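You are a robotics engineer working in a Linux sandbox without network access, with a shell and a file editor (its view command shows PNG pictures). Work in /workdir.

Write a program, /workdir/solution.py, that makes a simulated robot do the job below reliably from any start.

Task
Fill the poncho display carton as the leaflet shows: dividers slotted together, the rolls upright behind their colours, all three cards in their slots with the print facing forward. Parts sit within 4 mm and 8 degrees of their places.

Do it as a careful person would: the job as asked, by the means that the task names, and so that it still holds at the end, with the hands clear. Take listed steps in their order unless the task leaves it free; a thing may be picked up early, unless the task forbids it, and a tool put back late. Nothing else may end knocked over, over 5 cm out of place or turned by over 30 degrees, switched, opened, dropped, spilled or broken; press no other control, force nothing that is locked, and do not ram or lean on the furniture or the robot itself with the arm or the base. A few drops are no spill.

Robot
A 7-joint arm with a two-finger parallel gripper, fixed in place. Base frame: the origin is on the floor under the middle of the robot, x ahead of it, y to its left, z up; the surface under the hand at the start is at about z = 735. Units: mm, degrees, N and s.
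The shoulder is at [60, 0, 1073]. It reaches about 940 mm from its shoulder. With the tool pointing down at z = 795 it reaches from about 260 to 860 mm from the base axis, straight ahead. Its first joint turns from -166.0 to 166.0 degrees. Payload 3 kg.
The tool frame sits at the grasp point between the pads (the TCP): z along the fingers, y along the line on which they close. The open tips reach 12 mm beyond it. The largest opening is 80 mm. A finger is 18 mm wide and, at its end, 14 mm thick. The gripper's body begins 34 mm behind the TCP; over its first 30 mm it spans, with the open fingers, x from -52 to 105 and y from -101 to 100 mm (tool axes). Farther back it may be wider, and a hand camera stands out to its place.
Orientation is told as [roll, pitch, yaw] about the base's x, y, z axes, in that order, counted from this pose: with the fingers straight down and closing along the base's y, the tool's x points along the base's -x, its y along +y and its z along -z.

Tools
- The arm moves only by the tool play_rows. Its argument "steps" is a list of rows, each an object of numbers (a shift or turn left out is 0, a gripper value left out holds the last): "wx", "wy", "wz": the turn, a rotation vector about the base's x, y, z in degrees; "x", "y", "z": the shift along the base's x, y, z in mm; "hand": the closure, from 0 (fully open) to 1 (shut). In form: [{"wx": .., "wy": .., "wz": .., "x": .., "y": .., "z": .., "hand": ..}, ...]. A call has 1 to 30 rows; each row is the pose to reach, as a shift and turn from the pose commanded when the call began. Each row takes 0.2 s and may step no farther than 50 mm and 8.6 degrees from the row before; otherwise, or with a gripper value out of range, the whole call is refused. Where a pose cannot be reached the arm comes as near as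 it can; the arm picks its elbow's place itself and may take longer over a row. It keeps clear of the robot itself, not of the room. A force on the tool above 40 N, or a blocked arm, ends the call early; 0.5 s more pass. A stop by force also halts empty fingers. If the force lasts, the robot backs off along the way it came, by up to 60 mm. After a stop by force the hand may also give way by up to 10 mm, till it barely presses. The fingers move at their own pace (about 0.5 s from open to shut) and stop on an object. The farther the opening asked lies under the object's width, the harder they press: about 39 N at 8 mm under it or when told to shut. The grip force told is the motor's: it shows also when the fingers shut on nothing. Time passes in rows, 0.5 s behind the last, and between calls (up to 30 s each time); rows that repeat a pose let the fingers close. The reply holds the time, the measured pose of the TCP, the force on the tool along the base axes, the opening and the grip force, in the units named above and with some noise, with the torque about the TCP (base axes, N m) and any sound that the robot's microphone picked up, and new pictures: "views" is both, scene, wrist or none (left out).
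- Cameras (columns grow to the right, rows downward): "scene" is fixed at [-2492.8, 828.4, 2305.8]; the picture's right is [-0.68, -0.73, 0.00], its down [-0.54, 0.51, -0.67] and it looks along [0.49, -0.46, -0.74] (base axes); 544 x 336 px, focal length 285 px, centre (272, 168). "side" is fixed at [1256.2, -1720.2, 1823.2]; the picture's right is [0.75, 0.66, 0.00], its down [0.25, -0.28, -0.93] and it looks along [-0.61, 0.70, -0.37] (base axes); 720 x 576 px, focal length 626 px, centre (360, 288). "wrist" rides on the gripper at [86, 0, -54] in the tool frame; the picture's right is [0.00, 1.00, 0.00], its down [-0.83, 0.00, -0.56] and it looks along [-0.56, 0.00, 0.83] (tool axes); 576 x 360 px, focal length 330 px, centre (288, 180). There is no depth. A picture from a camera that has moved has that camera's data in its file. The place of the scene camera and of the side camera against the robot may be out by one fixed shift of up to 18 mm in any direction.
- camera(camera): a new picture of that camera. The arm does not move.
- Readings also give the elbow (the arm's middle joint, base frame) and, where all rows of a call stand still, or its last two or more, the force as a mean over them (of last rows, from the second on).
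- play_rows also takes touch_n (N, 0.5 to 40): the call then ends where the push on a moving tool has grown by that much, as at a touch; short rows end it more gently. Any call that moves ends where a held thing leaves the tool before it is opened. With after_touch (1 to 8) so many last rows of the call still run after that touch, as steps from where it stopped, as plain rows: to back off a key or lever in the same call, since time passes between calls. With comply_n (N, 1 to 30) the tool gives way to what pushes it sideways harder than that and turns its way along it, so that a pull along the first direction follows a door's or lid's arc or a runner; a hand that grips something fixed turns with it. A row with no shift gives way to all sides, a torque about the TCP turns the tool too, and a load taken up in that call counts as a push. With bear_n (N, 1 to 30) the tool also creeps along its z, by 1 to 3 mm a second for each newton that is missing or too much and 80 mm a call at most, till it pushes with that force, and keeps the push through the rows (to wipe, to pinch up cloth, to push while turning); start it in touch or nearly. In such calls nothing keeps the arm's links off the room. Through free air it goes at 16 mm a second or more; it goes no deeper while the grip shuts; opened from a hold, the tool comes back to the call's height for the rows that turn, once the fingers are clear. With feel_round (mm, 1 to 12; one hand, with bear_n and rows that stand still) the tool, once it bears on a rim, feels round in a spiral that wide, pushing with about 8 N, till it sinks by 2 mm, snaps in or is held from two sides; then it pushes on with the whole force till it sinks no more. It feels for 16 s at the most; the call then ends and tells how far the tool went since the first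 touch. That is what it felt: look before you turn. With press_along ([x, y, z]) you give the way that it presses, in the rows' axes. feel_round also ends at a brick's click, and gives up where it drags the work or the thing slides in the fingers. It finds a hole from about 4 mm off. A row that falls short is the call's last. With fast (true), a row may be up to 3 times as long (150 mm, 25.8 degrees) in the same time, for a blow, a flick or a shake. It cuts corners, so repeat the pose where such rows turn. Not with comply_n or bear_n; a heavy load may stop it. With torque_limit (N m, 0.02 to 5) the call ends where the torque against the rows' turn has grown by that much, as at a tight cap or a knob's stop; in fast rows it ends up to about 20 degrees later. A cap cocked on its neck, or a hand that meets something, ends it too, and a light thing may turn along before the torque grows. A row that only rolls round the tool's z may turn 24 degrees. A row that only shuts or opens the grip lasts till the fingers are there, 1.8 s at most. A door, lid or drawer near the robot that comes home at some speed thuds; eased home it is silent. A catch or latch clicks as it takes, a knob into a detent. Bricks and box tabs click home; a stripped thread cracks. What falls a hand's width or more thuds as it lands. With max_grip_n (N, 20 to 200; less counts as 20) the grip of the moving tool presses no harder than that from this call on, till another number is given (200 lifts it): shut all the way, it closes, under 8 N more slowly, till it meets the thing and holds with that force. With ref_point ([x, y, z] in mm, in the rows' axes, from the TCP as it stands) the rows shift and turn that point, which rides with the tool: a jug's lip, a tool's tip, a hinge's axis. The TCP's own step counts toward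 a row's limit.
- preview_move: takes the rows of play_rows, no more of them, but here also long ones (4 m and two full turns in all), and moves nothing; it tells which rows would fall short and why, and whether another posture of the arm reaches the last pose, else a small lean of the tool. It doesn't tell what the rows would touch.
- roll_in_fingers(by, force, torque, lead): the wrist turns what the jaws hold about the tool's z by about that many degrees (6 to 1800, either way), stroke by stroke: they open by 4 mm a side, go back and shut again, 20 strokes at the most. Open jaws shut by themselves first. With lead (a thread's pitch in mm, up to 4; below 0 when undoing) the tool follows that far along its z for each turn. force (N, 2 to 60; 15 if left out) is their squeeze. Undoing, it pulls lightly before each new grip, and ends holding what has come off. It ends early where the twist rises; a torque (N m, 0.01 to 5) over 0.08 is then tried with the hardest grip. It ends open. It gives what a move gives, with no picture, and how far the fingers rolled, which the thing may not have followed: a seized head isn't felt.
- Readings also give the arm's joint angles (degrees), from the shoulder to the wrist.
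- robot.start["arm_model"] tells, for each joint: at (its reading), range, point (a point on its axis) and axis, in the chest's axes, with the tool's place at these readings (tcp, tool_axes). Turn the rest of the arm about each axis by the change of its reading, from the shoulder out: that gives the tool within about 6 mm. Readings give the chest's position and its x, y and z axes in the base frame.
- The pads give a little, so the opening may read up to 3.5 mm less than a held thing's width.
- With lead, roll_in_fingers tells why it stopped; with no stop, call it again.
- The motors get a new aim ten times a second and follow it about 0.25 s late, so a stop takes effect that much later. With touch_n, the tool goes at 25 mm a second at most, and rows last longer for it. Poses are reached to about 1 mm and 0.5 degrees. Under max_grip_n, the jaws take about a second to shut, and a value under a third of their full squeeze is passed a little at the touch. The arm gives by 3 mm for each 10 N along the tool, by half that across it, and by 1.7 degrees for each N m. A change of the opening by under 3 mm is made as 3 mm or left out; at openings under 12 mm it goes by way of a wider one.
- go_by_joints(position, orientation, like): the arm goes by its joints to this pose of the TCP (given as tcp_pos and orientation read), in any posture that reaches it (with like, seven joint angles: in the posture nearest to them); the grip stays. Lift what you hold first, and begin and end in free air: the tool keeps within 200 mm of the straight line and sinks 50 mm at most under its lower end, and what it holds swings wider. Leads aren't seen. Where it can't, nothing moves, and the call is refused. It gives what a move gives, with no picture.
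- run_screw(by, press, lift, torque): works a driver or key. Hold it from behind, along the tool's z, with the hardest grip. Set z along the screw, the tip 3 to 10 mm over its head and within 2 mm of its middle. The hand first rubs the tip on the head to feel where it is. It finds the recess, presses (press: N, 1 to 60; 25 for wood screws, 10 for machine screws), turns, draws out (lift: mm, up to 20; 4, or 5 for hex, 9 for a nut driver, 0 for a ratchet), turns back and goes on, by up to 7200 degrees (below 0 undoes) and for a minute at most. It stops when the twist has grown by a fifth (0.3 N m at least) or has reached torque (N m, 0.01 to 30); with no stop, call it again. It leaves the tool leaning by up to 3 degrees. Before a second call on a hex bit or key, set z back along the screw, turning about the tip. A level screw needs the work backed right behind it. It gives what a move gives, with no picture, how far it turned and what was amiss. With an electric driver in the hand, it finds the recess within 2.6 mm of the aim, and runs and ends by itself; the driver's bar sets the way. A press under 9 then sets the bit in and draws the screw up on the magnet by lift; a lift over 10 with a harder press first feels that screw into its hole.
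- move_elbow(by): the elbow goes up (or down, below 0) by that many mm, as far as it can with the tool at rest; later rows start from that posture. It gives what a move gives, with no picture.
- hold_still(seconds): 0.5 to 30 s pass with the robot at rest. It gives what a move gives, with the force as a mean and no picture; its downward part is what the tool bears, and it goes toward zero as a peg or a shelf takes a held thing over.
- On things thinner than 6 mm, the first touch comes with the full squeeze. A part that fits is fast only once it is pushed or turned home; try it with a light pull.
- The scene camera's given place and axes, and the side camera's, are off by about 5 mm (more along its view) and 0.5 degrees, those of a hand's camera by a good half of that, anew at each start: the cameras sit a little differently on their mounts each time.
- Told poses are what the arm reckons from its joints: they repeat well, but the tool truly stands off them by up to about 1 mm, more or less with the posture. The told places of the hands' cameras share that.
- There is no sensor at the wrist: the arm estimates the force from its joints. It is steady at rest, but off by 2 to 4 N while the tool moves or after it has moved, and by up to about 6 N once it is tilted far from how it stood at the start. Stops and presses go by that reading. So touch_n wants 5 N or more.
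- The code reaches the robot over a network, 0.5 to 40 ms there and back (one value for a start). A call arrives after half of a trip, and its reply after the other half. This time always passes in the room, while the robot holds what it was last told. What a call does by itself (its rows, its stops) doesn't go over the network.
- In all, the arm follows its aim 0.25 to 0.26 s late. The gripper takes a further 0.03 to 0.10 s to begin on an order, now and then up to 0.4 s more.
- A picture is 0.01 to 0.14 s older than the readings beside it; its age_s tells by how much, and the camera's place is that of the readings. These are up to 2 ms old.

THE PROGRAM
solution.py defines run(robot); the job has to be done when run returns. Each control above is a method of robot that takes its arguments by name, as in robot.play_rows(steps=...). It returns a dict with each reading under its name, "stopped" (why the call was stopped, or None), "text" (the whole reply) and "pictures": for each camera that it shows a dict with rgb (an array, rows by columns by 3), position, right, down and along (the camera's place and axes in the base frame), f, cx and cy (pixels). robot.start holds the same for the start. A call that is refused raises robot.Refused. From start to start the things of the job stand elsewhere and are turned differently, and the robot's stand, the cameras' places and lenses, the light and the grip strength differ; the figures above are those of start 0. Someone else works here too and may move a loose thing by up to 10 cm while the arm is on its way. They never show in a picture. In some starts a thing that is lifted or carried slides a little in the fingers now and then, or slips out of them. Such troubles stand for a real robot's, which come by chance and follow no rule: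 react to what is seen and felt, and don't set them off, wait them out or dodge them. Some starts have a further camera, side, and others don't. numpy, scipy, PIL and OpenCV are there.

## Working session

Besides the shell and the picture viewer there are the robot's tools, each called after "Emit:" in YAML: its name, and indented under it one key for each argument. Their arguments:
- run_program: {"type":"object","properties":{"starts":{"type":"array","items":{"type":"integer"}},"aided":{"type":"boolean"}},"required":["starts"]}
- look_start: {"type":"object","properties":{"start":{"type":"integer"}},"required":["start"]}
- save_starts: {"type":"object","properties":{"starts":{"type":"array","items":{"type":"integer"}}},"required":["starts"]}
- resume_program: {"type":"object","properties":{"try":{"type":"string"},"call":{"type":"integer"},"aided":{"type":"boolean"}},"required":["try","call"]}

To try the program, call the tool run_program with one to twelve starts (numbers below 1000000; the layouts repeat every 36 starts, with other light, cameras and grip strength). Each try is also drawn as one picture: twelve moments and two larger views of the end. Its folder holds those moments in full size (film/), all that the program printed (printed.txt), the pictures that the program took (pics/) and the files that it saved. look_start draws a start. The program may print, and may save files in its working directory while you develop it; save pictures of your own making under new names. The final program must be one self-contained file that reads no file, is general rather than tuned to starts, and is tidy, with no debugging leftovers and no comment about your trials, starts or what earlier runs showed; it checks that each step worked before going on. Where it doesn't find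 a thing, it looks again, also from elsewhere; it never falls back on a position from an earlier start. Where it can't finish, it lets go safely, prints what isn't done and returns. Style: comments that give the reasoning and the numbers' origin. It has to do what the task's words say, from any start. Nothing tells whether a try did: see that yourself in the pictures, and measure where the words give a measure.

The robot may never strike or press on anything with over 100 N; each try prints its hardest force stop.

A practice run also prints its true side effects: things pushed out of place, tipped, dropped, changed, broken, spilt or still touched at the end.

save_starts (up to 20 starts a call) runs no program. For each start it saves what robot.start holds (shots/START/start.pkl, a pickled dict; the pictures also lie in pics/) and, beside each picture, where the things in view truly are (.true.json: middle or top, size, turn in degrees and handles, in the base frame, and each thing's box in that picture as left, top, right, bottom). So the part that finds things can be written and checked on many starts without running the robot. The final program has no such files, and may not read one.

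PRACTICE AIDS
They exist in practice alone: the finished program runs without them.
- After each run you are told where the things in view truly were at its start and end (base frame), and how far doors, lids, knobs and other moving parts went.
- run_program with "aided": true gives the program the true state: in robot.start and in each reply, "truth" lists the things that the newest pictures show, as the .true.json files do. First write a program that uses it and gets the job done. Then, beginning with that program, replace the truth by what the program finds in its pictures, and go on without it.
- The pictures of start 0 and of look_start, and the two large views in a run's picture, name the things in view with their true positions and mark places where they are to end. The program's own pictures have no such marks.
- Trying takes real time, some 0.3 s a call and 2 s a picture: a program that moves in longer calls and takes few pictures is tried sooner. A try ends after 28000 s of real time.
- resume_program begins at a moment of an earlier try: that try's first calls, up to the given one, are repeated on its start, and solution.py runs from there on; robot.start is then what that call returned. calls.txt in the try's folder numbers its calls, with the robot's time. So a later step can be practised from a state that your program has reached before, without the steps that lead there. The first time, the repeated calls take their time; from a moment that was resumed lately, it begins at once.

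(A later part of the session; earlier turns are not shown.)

View /workdir/runs/007_start18/film.png

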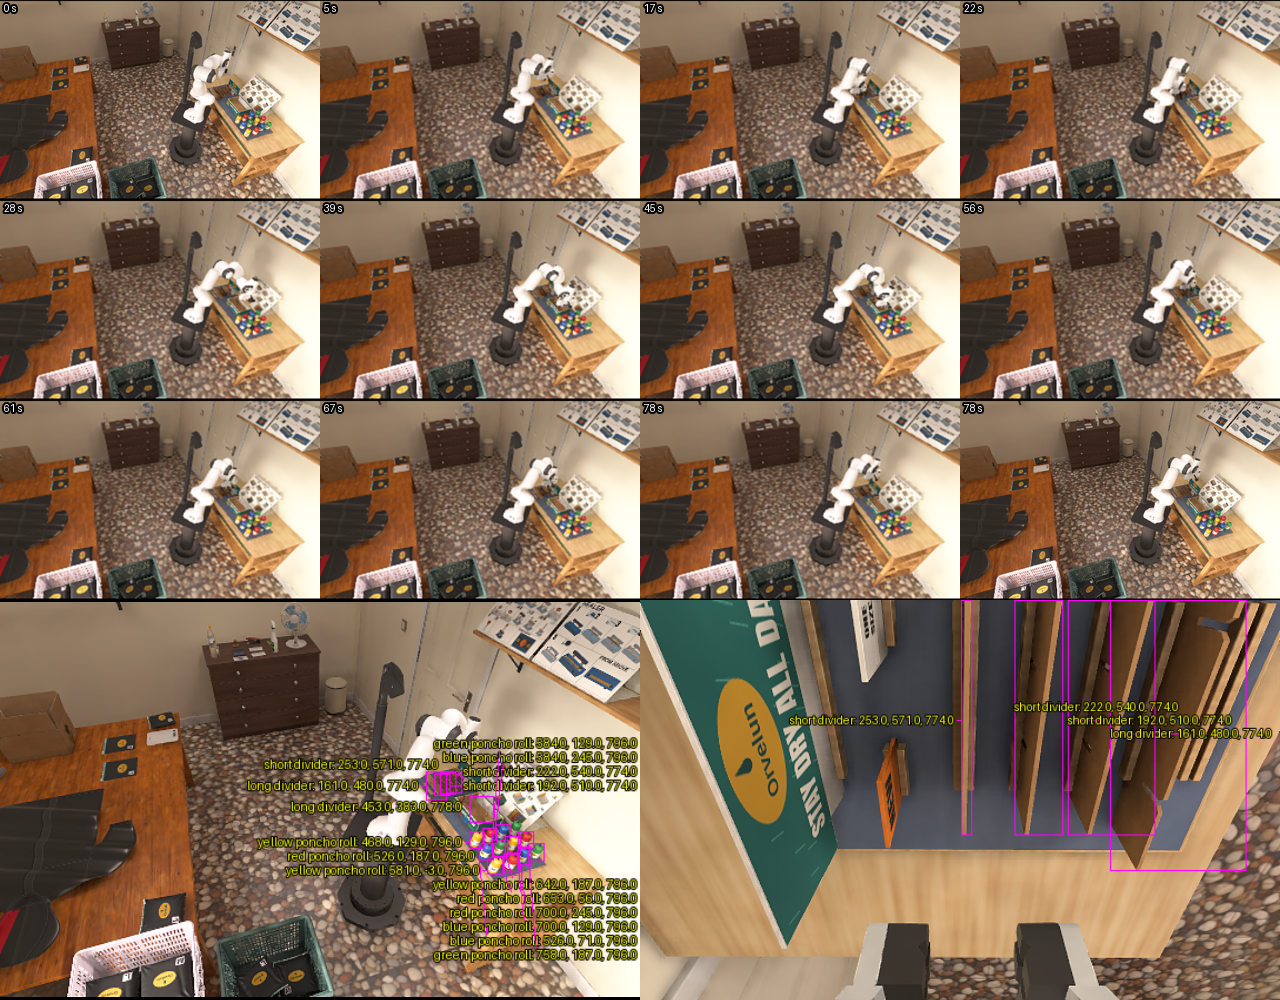

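```bash
mkdir -p /workdir/src && cd /workdir && cat > src/a_base.py <<'E'
import cv2
import numpy as np
from scipy.optimize import least_squares
from scipy.spatial.transform import Rotation

RIM = 64.0
TABLE_TO_MAT = 11.0
CAMERA_IN_TOOL = np.array([86.0, 0.0, -54.0])
CAMERA_TILT = 34.2
SHOULDER = np.array([60.0, 0.0, 1073.0])
DOWN = np.diag([-1.0, 1.0, -1.0, 1.0])


class Trouble(Exception):
    """A step did not work out; the text says which."""


# ---------------------------------------------------------------- geometry

def pose(x=0.0, y=0.0, z=0.0, rx=0.0, ry=0.0, rz=0.0):
    """A 4 x 4 pose: turned about x, y, z in that order (degrees), then shifted."""
    T = np.eye(4)
    T[:3, :3] = Rotation.from_euler('xyz', [rx, ry, rz], degrees=True).as_matrix()
    T[:3, 3] = x, y, z
    return T


def apply(T, points):
    return np.asarray(points, float) @ T[:3, :3].T + T[:3, 3]


def inverse(T):
    return np.linalg.inv(T)


def unit(vector):
    return np.asarray(vector, float) / np.linalg.norm(vector)


def wrap(angle, middle=0.0):
    return (angle - middle + 180.0) % 360.0 - 180.0 + middle


def heading(T):
    return np.degrees(np.arctan2(T[1, 0], T[0, 0]))


def raised(T, by):
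    return pose(z=by) @ T


# ---------------------------------------------------------------- the arm

def wrist_of(tool):
    """How far the arm has to stretch for a tool pose, and the last joint's angle there."""
    to_shoulder = apply(inverse(tool), SHOULDER) + [0, 0, 210.4]
    stretch = np.hypot(np.hypot(*to_shoulder[:2]) - 88.0, to_shoulder[2])
    return stretch, wrap(-np.degrees(np.arctan2(to_shoulder[1], to_shoulder[0])), -45.0)


def reachable(tool, stretch_limit=706.0):
    stretch, last_joint = wrist_of(tool)
    return stretch <= stretch_limit and -203.0 <= last_joint <= 115.0


class Arm:
    """Moves the tool to poses given in the base frame and takes the wrist camera's pictures."""

    def __init__(self, robot):
        self.robot = robot
        self.mount = np.eye(4)
        self.note(robot.start)
        self.aim = self.tool

    def note(self, reply):
        self.reply = reply
        self.tool = pose(*reply['tcp_pos'], *reply['orientation']) @ DOWN
        self.opening = reply['gripper_width']
        self.stopped = reply.get('stopped')

    def move(self, *path, step=40.0, opening=None, rest=0, **options):
        """Go through the poses in straight lines. False if the robot stopped on the way."""
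        poses, last = [], self.aim
        for goal in path:
            shift = goal[:3, 3] - last[:3, 3]
            turn = Rotation.from_matrix(goal[:3, :3] @ last[:3, :3].T).as_rotvec()
            count = int(max(np.linalg.norm(shift) / step, np.degrees(np.linalg.norm(turn)) / 7.0)) + 1
            for part in np.arange(1, count + 1) / count:
                T = pose(*(last[:3, 3] + part * shift))
                T[:3, :3] = Rotation.from_rotvec(part * turn).as_matrix() @ last[:3, :3]
                poses.append(T)
            last = goal
        poses += [last] * rest
        for first in range(0, len(poses), 30):
            batch, rows = poses[first:first + 30], []
            for T in batch:
                turn = Rotation.from_matrix(T[:3, :3] @ self.aim[:3, :3].T).as_rotvec(degrees=True)
                values = map(float, [*(T[:3, 3] - self.aim[:3, 3]), *turn])
                rows.append(dict(zip(('x', 'y', 'z', 'wx', 'wy', 'wz'), values)))
                if opening is not None:
                    rows[-1]['hand'] = 1.0 - opening / 80.0
            self.note(self.robot.play_rows(steps=rows, **options))
            if self.stopped:
                self.aim = self.tool
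                return False
            self.aim = batch[-1]
        return True

    def swing(self, goal):
        """Go by the joints, through free air, into the posture with the elbow upright."""
        wrist = apply(goal, [0, 0, -210.4]) - SHOULDER
        like = [np.degrees(np.arctan2(wrist[1], wrist[0])), 20, 0, 110, 0, 55, wrist_of(goal)[1]]
        turn = Rotation.from_matrix((goal @ DOWN)[:3, :3]).as_euler('xyz', degrees=True)
        self.note(self.robot.go_by_joints(position=goal[:3, 3].tolist(), orientation=turn.tolist(),
                                          like=[float(angle) for angle in like]))
        self.aim = self.tool if self.stopped else goal
        return not self.stopped

    def look(self):
        self.move(rest=2, views='wrist')
        return View(self.reply['pictures']['wrist'], self.mount)


# ---------------------------------------------------------------- pictures

class View:
    """One wrist picture, with the camera's pose in the base frame."""

    def __init__(self, picture, mount):
        self.rgb = np.asarray(picture['rgb'], np.float32)
        self.focal = picture['f']
        self.centre = np.array([picture['cx'], picture['cy']]) - 0.5
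        axes = np.array([picture['right'], picture['down'], picture['along']]).T
        self.told = pose(*picture['position'])
        self.told[:3, :3] = Rotation.from_matrix(axes).as_matrix()
        self.camera = self.told @ mount

    def project(self, points, camera=None):
        seen = apply(inverse(self.camera if camera is None else camera), points)
        return self.centre + self.focal * seen[..., :2] / np.maximum(seen[..., 2:], 1.0)

    def colours(self, points):
        """The colours at a grid of points; NaN outside the picture."""
        pixels = self.project(points).astype(np.float32)
        flat = pixels.reshape(-1, pixels.shape[-2], 2)
        found = cv2.remap(self.rgb, flat[..., 0], flat[..., 1], cv2.INTER_LINEAR,
                          borderMode=cv2.BORDER_CONSTANT, borderValue=(np.nan,) * 3)
        return found.reshape(*pixels.shape[:-1], 3)

    def plan(self, frame, half_x, half_y, pitch):
        """The picture as a map of the frame's x-y plane: rows along x, columns along y."""
        x, y = (np.arange(-round(half / pitch), round(half / pitch) + 1) * pitch for half in (half_x, half_y))
        grid = np.stack([*np.meshgrid(x, y, indexing='ij'), np.zeros((len(x), len(y)))], -1)
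        return self.colours(apply(frame, grid)), x, y

    def on_level(self, pixel, z):
        """Where the ray through a pixel meets the level z."""
        ray = self.camera[:3, :3] @ [*((np.asarray(pixel) - self.centre) / self.focal), 1.0]
        return self.camera[:3, 3] + ray * (z - self.camera[2, 3]) / ray[2]


def looking_at(target, yaw, distance, pitch=0.0):
    """The tool pose that has the target in the middle of the wrist picture."""
    tool = pose(rz=yaw) @ pose(ry=pitch) @ DOWN
    tilt = np.radians(CAMERA_TILT)
    spot = CAMERA_IN_TOOL + distance * np.array([-np.sin(tilt), 0.0, np.cos(tilt)])
    tool[:3, 3] = target - tool[:3, :3] @ spot
    return tool


def shifted(image, rows, columns):
    """image[r + rows, c + columns] at each place r, c; 0 beyond the border."""
    move = np.float32([[1, 0, -columns], [0, 1, -rows]])
    return cv2.warpAffine(image, move, image.shape[1::-1])


def fall_along(view, frame, spots, across, along, channel, search):
    """Where one colour channel falls most steeply across a line, near each of the spots.

    Gives the offsets along `across` (mm) and the falls (log ratio), 0 where none is seen.
    """
    offsets = np.arange(-search - 1.5, search + 1.55, 0.1)
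    grid = (spots[:, None, None] + np.linspace(-1, 1, 7)[:, None, None] * along + offsets[:, None] * across)
    level = view.colours(apply(frame, grid))[..., channel].mean(1)
    whole = np.isfinite(level).all(1)
    level = np.nan_to_num(level)
    slope = -np.gradient(cv2.GaussianBlur(level, (0, 1), 4.0, borderType=cv2.BORDER_REPLICATE), axis=1)
    best = 15 + slope[:, 15:-15].argmax(1)
    index = np.arange(len(spots))
    fall = np.log((level[index, best - 12] + 10) / (level[index, best + 12] + 10))
    inside = (best > 15) & (best < len(offsets) - 16)
    return offsets[best], np.where(whole & inside, fall, 0.0)


# ---------------------------------------------------------------- the carton

RED, GREEN, BLUE = 0, 1, 2
WHITE_EDGE = 82.0
LINER_EDGE = 111.3


def spot_carton(view, rim_z):
    """The best match of the rim's pattern in a picture: its score and the bench frame."""
    middle = view.on_level(view.centre, rim_z)
    best, pitch = (0.0, None), 2.0
    for yaw in range(0, 180, 2):
        frame = pose(*middle, rz=yaw)
        colours, x, y = view.plan(frame, 400, 400, pitch)
        level = np.log(colours + 10)
        blue, green = level[..., BLUE].copy(), level[..., GREEN] - level[..., RED]
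        score = np.inf
        for side in (-1, 1):
            white = np.clip(np.nan_to_num(blue - shifted(blue, 2 * side, 0)), -0.5, 0.5)
            white = cv2.dilate(cv2.blur(white, (105, 1)), np.ones((3, 1)))
            liner = np.clip(np.nan_to_num(green - shifted(green, 0, -2 * side)), -0.5, 0.5)
            liner = cv2.dilate(cv2.blur(liner, (1, 71)), np.ones((1, 3)))
            score = np.minimum(score, np.minimum(shifted(white, side * (WHITE_EDGE - 2) / pitch, 0),
                                                 shifted(liner, 0, side * (LINER_EDGE + 2) / pitch)))
        row, column = np.unravel_index(score.argmax(), score.shape)
        if score[row, column] > best[0]:
            bench = frame @ pose(x[row], y[column], -RIM)
            facing_away = bench[:2, 0] @ bench[:2, 3] > 0
            best = score[row, column], bench if facing_away else bench @ pose(rz=180)
    return best


def rim_marks(view, bench, search):
    """Pixels on the rim's four sharpest edges, each with its edge's point and direction."""
    marks = []
    for side in (-1, 1):
        edges = (([(side * WHITE_EDGE, v, RIM) for v in np.arange(-105, 106, 10)], (side, 0, 0), (0, 1, 0), BLUE),
                 ([(u, side * LINER_EDGE, RIM) for u in (-70, -60, -50, -40, -13, -4, 4, 13, 40, 50, 60, 70)],
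                  (0, side, 0), (1, 0, 0), RED))
        for spots, across, along, channel in edges:
            spots, across, along = np.array(spots, float), np.array(across), np.array(along)
            offset, fall = fall_along(view, bench, spots, across, 4.0 * along, channel, search)
            pixels = view.project(apply(bench, spots + offset[:, None] * across))
            marks += [(*pixel, *spot, *along) for pixel, spot in zip(pixels[fall > 0.25], spots[fall > 0.25])]
    return np.array(marks).reshape(-1, 8)


def mark_errors(view, camera, frame, marks):
    """How many pixels each mark lies beside its edge."""
    start = view.project(apply(frame, marks[:, 2:5]), camera)
    way = view.project(apply(frame, marks[:, 2:5] + marks[:, 5:]), camera) - start
    off = marks[:, :2] - start
    return (way[:, 0] * off[:, 1] - way[:, 1] * off[:, 0]) / np.linalg.norm(way, axis=1)


def fit_rim(view, bench, searches=(5.0, 2.0), free_height=False):
    """The bench frame that fits one picture of the rim, and how many marks agree with it."""
    agree = 0
    for search in searches:
        marks = rim_marks(view, bench, search)
        if len(marks) < 12:
            return bench, 0

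        def moved(p):
            return bench @ pose(p[0], p[1], p[3] * free_height, rz=p[2])

        fit = least_squares(lambda p: np.r_[mark_errors(view, view.camera, moved(p), marks), 0.02 * p],
                            np.zeros(4), loss='soft_l1', f_scale=0.3)
        bench, agree = moved(fit.x), int((np.abs(fit.fun[:-4]) < 0.8).sum())
    return bench, agree


def fit_mount(views, benches):
    """The camera's true place on its mount and the bench frame, from several views of the rim."""
    marks = [rim_marks(view, bench, 1.5) for view, bench in zip(views, benches)]

    def unpack(p):
        return pose(*p[:6]), benches[0] @ pose(*p[6:9], rz=p[9])

    def errors(p):
        mount, bench = unpack(p)
        return np.concatenate([mark_errors(view, view.told @ mount, bench, seen)
                               for view, seen in zip(views, marks)])

    fit = least_squares(errors, np.zeros(10), loss='soft_l1', f_scale=0.3)
    fit = least_squares(errors, fit.x, loss='cauchy', f_scale=0.4)
    return *unpack(fit.x), np.median(np.abs(fit.fun))
E
cat > /tmp/t.py <<'E'
import sys,pickle,json,time; sys.path.insert(0,'src')
from a_base import *
np.set_printoptions(precision=2,suppress=True,linewidth=160)
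for s in range(36):
    d=pickle.load(open(f'shots/{s}/start.pkl','rb')); v=View(d['pictures']['wrist'],np.eye(4))
    T={}
    for c in ('wrist','scene','side'):
        try:
            for x in json.load(open(f'shots/{s}/pics/000_{c}.true.json'))['things']: T[x['name'],tuple(x['centre'])]=x
        except FileNotFoundError: pass
    L=[x for x in T.values() if 'long' in x['name']]; L.sort(key=lambda x:np.hypot(*x['centre'][:2]))
    B=pose(*L[0]['centre'][:2],746,rz=0 if s in(32,34) else 45)@pose(155,-275)
    t=time.time(); sc,b=spot_carton(v,810); t=time.time()-t
    b2,n=fit_rim(v,b,free_height=True)
    e=inverse(B)@b; e2=inverse(B)@b2
    print(s,'%.2f'%sc,e[:3,3],'%.1f'%heading(e),n,e2[:3,3],'%.2f'%heading(e2),'%.1fs'%t, wrist_of(pose(*d['tcp_pos'],*d['orientation'])@DOWN)[1],d['joint angles'][6])
E
python3 /tmp/t.py
```

```text
0 0.09 [ -54.1  -275.95    0.  ] -9.0 0 [ -54.1  -275.95    0.  ] -9.00 1.4s 27.56841354535902 27.5
1 0.35 [ 4.59 -2.75  0.  ] -1.0 58 [ 3.02 -2.8   0.03] -0.01 1.3s 54.02746975923549 54.0
2 0.10 [ -10.63 -296.49    0.  ] -15.0 10 [ -11.83 -296.77    1.3 ] -15.17 1.3s 41.93542460595609 41.9
3 0.08 [ -70.25 -285.73    0.  ] -9.0 0 [ -70.25 -285.73    0.  ] -9.00 1.2s 29.26645450208929 29.0
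4 0.31 [ 1.1  -2.06  0.  ] 1.0 68 [-0.02  0.36  2.55] 0.10 1.3s 68.61646084331318 68.3
5 0.20 [0.48 8.47 0.  ] -1.0 63 [ 1.55  4.06 -3.7 ] -0.20 1.3s 82.80296415457616 82.8
6 0.44 [-5.81 -2.12  0.  ] -1.0 68 [-2.24 -1.5  -1.63] -0.10 1.4s 66.05304570395748 65.9
7 0.32 [-0.31 -3.7   0.  ] -1.0 68 [-3.64  1.73  5.43] -0.18 1.4s 67.20526517272265 67.1
8 0.25 [-10.86   4.74   0.  ] -1.0 68 [-3.37 -2.46 -6.03] -0.44 1.4s 74.96504061734987 75.0
9 0.23 [2.49 0.25 0.  ] -1.0 57 [-3.62  4.55  3.77] 0.07 1.3s 73.41922940088824 73.0
10 0.18 [ 9.57 -3.29  0.  ] -1.0 40 [0.34 2.17 4.87] -0.37 1.3s 68.85119658059722 68.2
11 0.14 [-6.35  5.52  0.  ] 1.0 58 [-2.6   5.53 -0.22] 0.04 1.3s 81.18132107925896 81.2
12 0.04 [-188.48 -437.01    0.  ] -3.0 0 [-190.2  -439.26   -7.47] -3.48 1.3s 14.9443841311396 14.9
13 0.33 [-1.33 -3.93  0.  ] 1.0 67 [-1.24 -0.86  2.03] 0.06 1.4s 77.48420444744374 77.3
14 0.40 [-1.93 -4.68  0.  ] 1.0 65 [ 0.97 -6.01 -3.24] -0.06 1.5s 48.379315073540454 48.4
15 0.37 [-1.9   1.64  0.  ] -1.0 68 [ 0.26 -0.14 -5.13] -0.03 1.4s 69.98841817882123 69.7
16 0.10 [  61.05 -351.98    0.  ] -45.0 0 [  61.05 -351.98    0.  ] -45.00 1.2s 27.956692767607933 26.9
17 0.24 [ 0.18 -2.68  0.  ] -1.0 68 [-5.73  3.66  6.79] -0.49 1.3s 86.46599878269905 81.9
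18 0.27 [ 6.1  -2.03  0.  ] 1.0 68 [-0.08  5.16  8.77] 0.05 1.2s 77.4776087508153 77.0
19 0.29 [-3.39 -3.74  0.  ] -1.0 59 [ 0.58 -1.51 -2.43] -0.25 1.4s 50.36792603300324 50.4
20 0.09 [ -11.57 -273.32    0.  ] 1.0 14 [  -8.79 -276.64   -6.88] -0.10 1.3s 30.891103815250574 30.9
21 0.09 [ 145.84 -193.21    0.  ] 5.0 14 [ 147.8  -190.59   -0.54] 5.40 1.4s 29.063071125335938 28.3
22 0.08 [ -96.73 -281.3     0.  ] 5.0 0 [-100.31 -286.61    3.05] 5.16 1.5s 19.92986732590805 19.3
23 0.26 [1.47 1.13 0.  ] -1.0 56 [-6.25  5.1   6.09] 0.41 1.3s 110.32031031210238 106.1
24 0.41 [-4.43 -1.79  0.  ] -1.0 60 [-1.41 -1.76 -5.36] -0.36 1.4s 57.807342348747625 57.8
25 0.05 [-199.32 -406.22    0.  ] -3.0 7 [-195.84 -417.23   -6.16] -4.56 1.5s 5.240049350943309 4.8
26 0.09 [ 174.48 -218.99    0.  ] -1.0 0 [ 174.29 -217.46   -0.45] -3.13 1.5s 36.04008320714786 35.5
27 0.37 [3.26 2.58 0.  ] -1.0 68 [ 2.88  0.86 -3.54] 0.03 1.5s 72.4182984582356 72.4
28 0.12 [-3.53 -1.81  0.  ] 1.0 62 [ 0.87 -0.    0.32] 0.15 1.5s 79.08199504511492 79.0
29 0.09 [ -10.56 -290.2     0.  ] -5.0 10 [  -5.44 -288.49   -4.28] -7.53 1.5s 28.926049478631 28.0
30 0.32 [-4.35  2.82  0.  ] -1.0 68 [-2.94  5.31  1.1 ] -0.04 1.5s 69.0406195345771 68.8
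31 0.08 [   4.54 -291.96    0.  ] -9.0 0 [   4.54 -291.96    0.  ] -9.00 1.5s 19.706156921727967 22.5
32 0.09 [ 110.67 -220.46    0.  ] -2.0 18 [ 111.15 -220.36   -0.74] -1.40 1.6s -44.89710673670902 -44.8
33 0.40 [-1.07 -1.54  0.  ] 1.0 68 [1.43 0.96 0.45] 0.27 1.5s 66.66247393183909 66.5
34 0.41 [ 0.19 -3.64  0.  ] 0.0 64 [-3.44 -1.55  4.42] 0.15 1.6s 7.328342230309261 9.9
35 0.09 [ -14.78 -280.93    0.  ] -11.0 8 [  -6.01 -280.96   -9.16] -11.60 1.5s 27.681257393693357 27.3
```

```bash
cd /workdir && cat > src/exp1.py <<'E'

import pickle
np.set_printoptions(precision=2,suppress=True,linewidth=170)
LOG=[]
def snap(arm,name):
    v=arm.look(); p=arm.reply['pictures']['wrist']
    LOG.append(dict(p,name=name,tool=arm.tool,aim=arm.aim,mount=arm.mount,q=arm.reply['joint angles'],width=arm.opening))
    print('pic',len(LOG)-1,name,arm.tool[:3,3],np.array(arm.reply['joint angles']),arm.reply['time_s'])
    return v
def run(robot):
    try: main(robot)
    finally: pickle.dump(LOG,open('pics.pkl','wb'))
def main(robot):
    arm=Arm(robot); rim_z=735+11+64
    az=np.degrees(np.arctan2(arm.tool[1,3],arm.tool[0,3]))
    view=View(robot.start['pictures']['wrist'],arm.mount)
    for turn in (0,30,-30,60,-60,None):
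        sc,b=spot_carton(view,rim_z); b,n=fit_rim(view,b,free_height=True); print('spot',sc,n)
        if n>=36: break
        arm.swing(looking_at(apply(pose(rz=az+turn),[610,0,rim_z]),az+turn,460,10)); view=snap(arm,'survey')
    views=[];bs=[]
    c=apply(b,[0,0,RIM]); h=heading(b)
    for yaw,dist,pitch in ((-60,280,0),(-60,270,20),(0,270,0),(0,360,-10),(90,290,0),(90,270,30),(135,290,0),(180,280,0),(180,250,20)):
        T=looking_at(c,h+yaw,dist,pitch)
        print(yaw,wrist_of(T),reachable(T))
        if not reachable(T): continue
        arm.swing(T); v=snap(arm,'cal'); b1,n=fit_rim(v,b,(8,3,1.5),True); print('  n',n,(inverse(b)@b1)[:3,3])
        if n>30: views.append(v); bs.append(b1)
    arm.mount,b,res=fit_mount(views,bs)
    print('mount',arm.mount[:3,3],Rotation.from_matrix(arm.mount[:3,:3]).as_rotvec(degrees=True),'bench',b[:3,3],heading(b),res)
    for v in views:
        v.camera=v.told@arm.mount
        b1,n=fit_rim(v,b,(2,),False); e=inverse(b)@b1; print(n,e[:3,3],'%.3f'%heading(e))
    LOG.append(dict(LOG[-1],name='bench',bench=b))
    h=heading(b)
    for p,yaw,dist,pitch in (((-50,-270,100),0,330,10),((-60,-270,100),150,300,25)):
        T=looking_at(apply(b,p),h+yaw,dist,pitch); print(wrist_of(T))
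        if reachable(T): arm.swing(T); snap(arm,'rolls')
    for p,d in (((-135,200,56),190),((-26,220,56),190),((68,250,66),200),((112,215,122),170)):
        T=looking_at(apply(b,p),h+90,d,34); print(wrist_of(T))
        if not reachable(T): T=looking_at(apply(b,p),h+90,d,20); print(wrist_of(T))
        if reachable(T): arm.swing(T); snap(arm,'rack')
    T=b@pose(0,-70,140,rz=0)@DOWN
    arm.swing(raised(T,80)); arm.move(T,opening=0,max_grip_n=20); arm.move(raised(T,-75))
    print('push',arm.move(b@pose(0,-100,65)@DOWN,step=2,touch_n=8),arm.stopped,apply(inverse(b),arm.tool[:3,3]),arm.reply['contact_force'])
    arm.move(b@pose(0,-70,65)@DOWN,T,raised(T,80)); arm.move(rest=4,opening=80)
    arm.swing(looking_at(c,h,270,0)); v=snap(arm,'after'); b1,n=fit_rim(v,b,(8,3,1.5),False); print('after n',n,(inverse(b)@b1)[:3,3])
E
cat src/a_base.py src/exp1.py > solution.py
```

```text
(no output)
```

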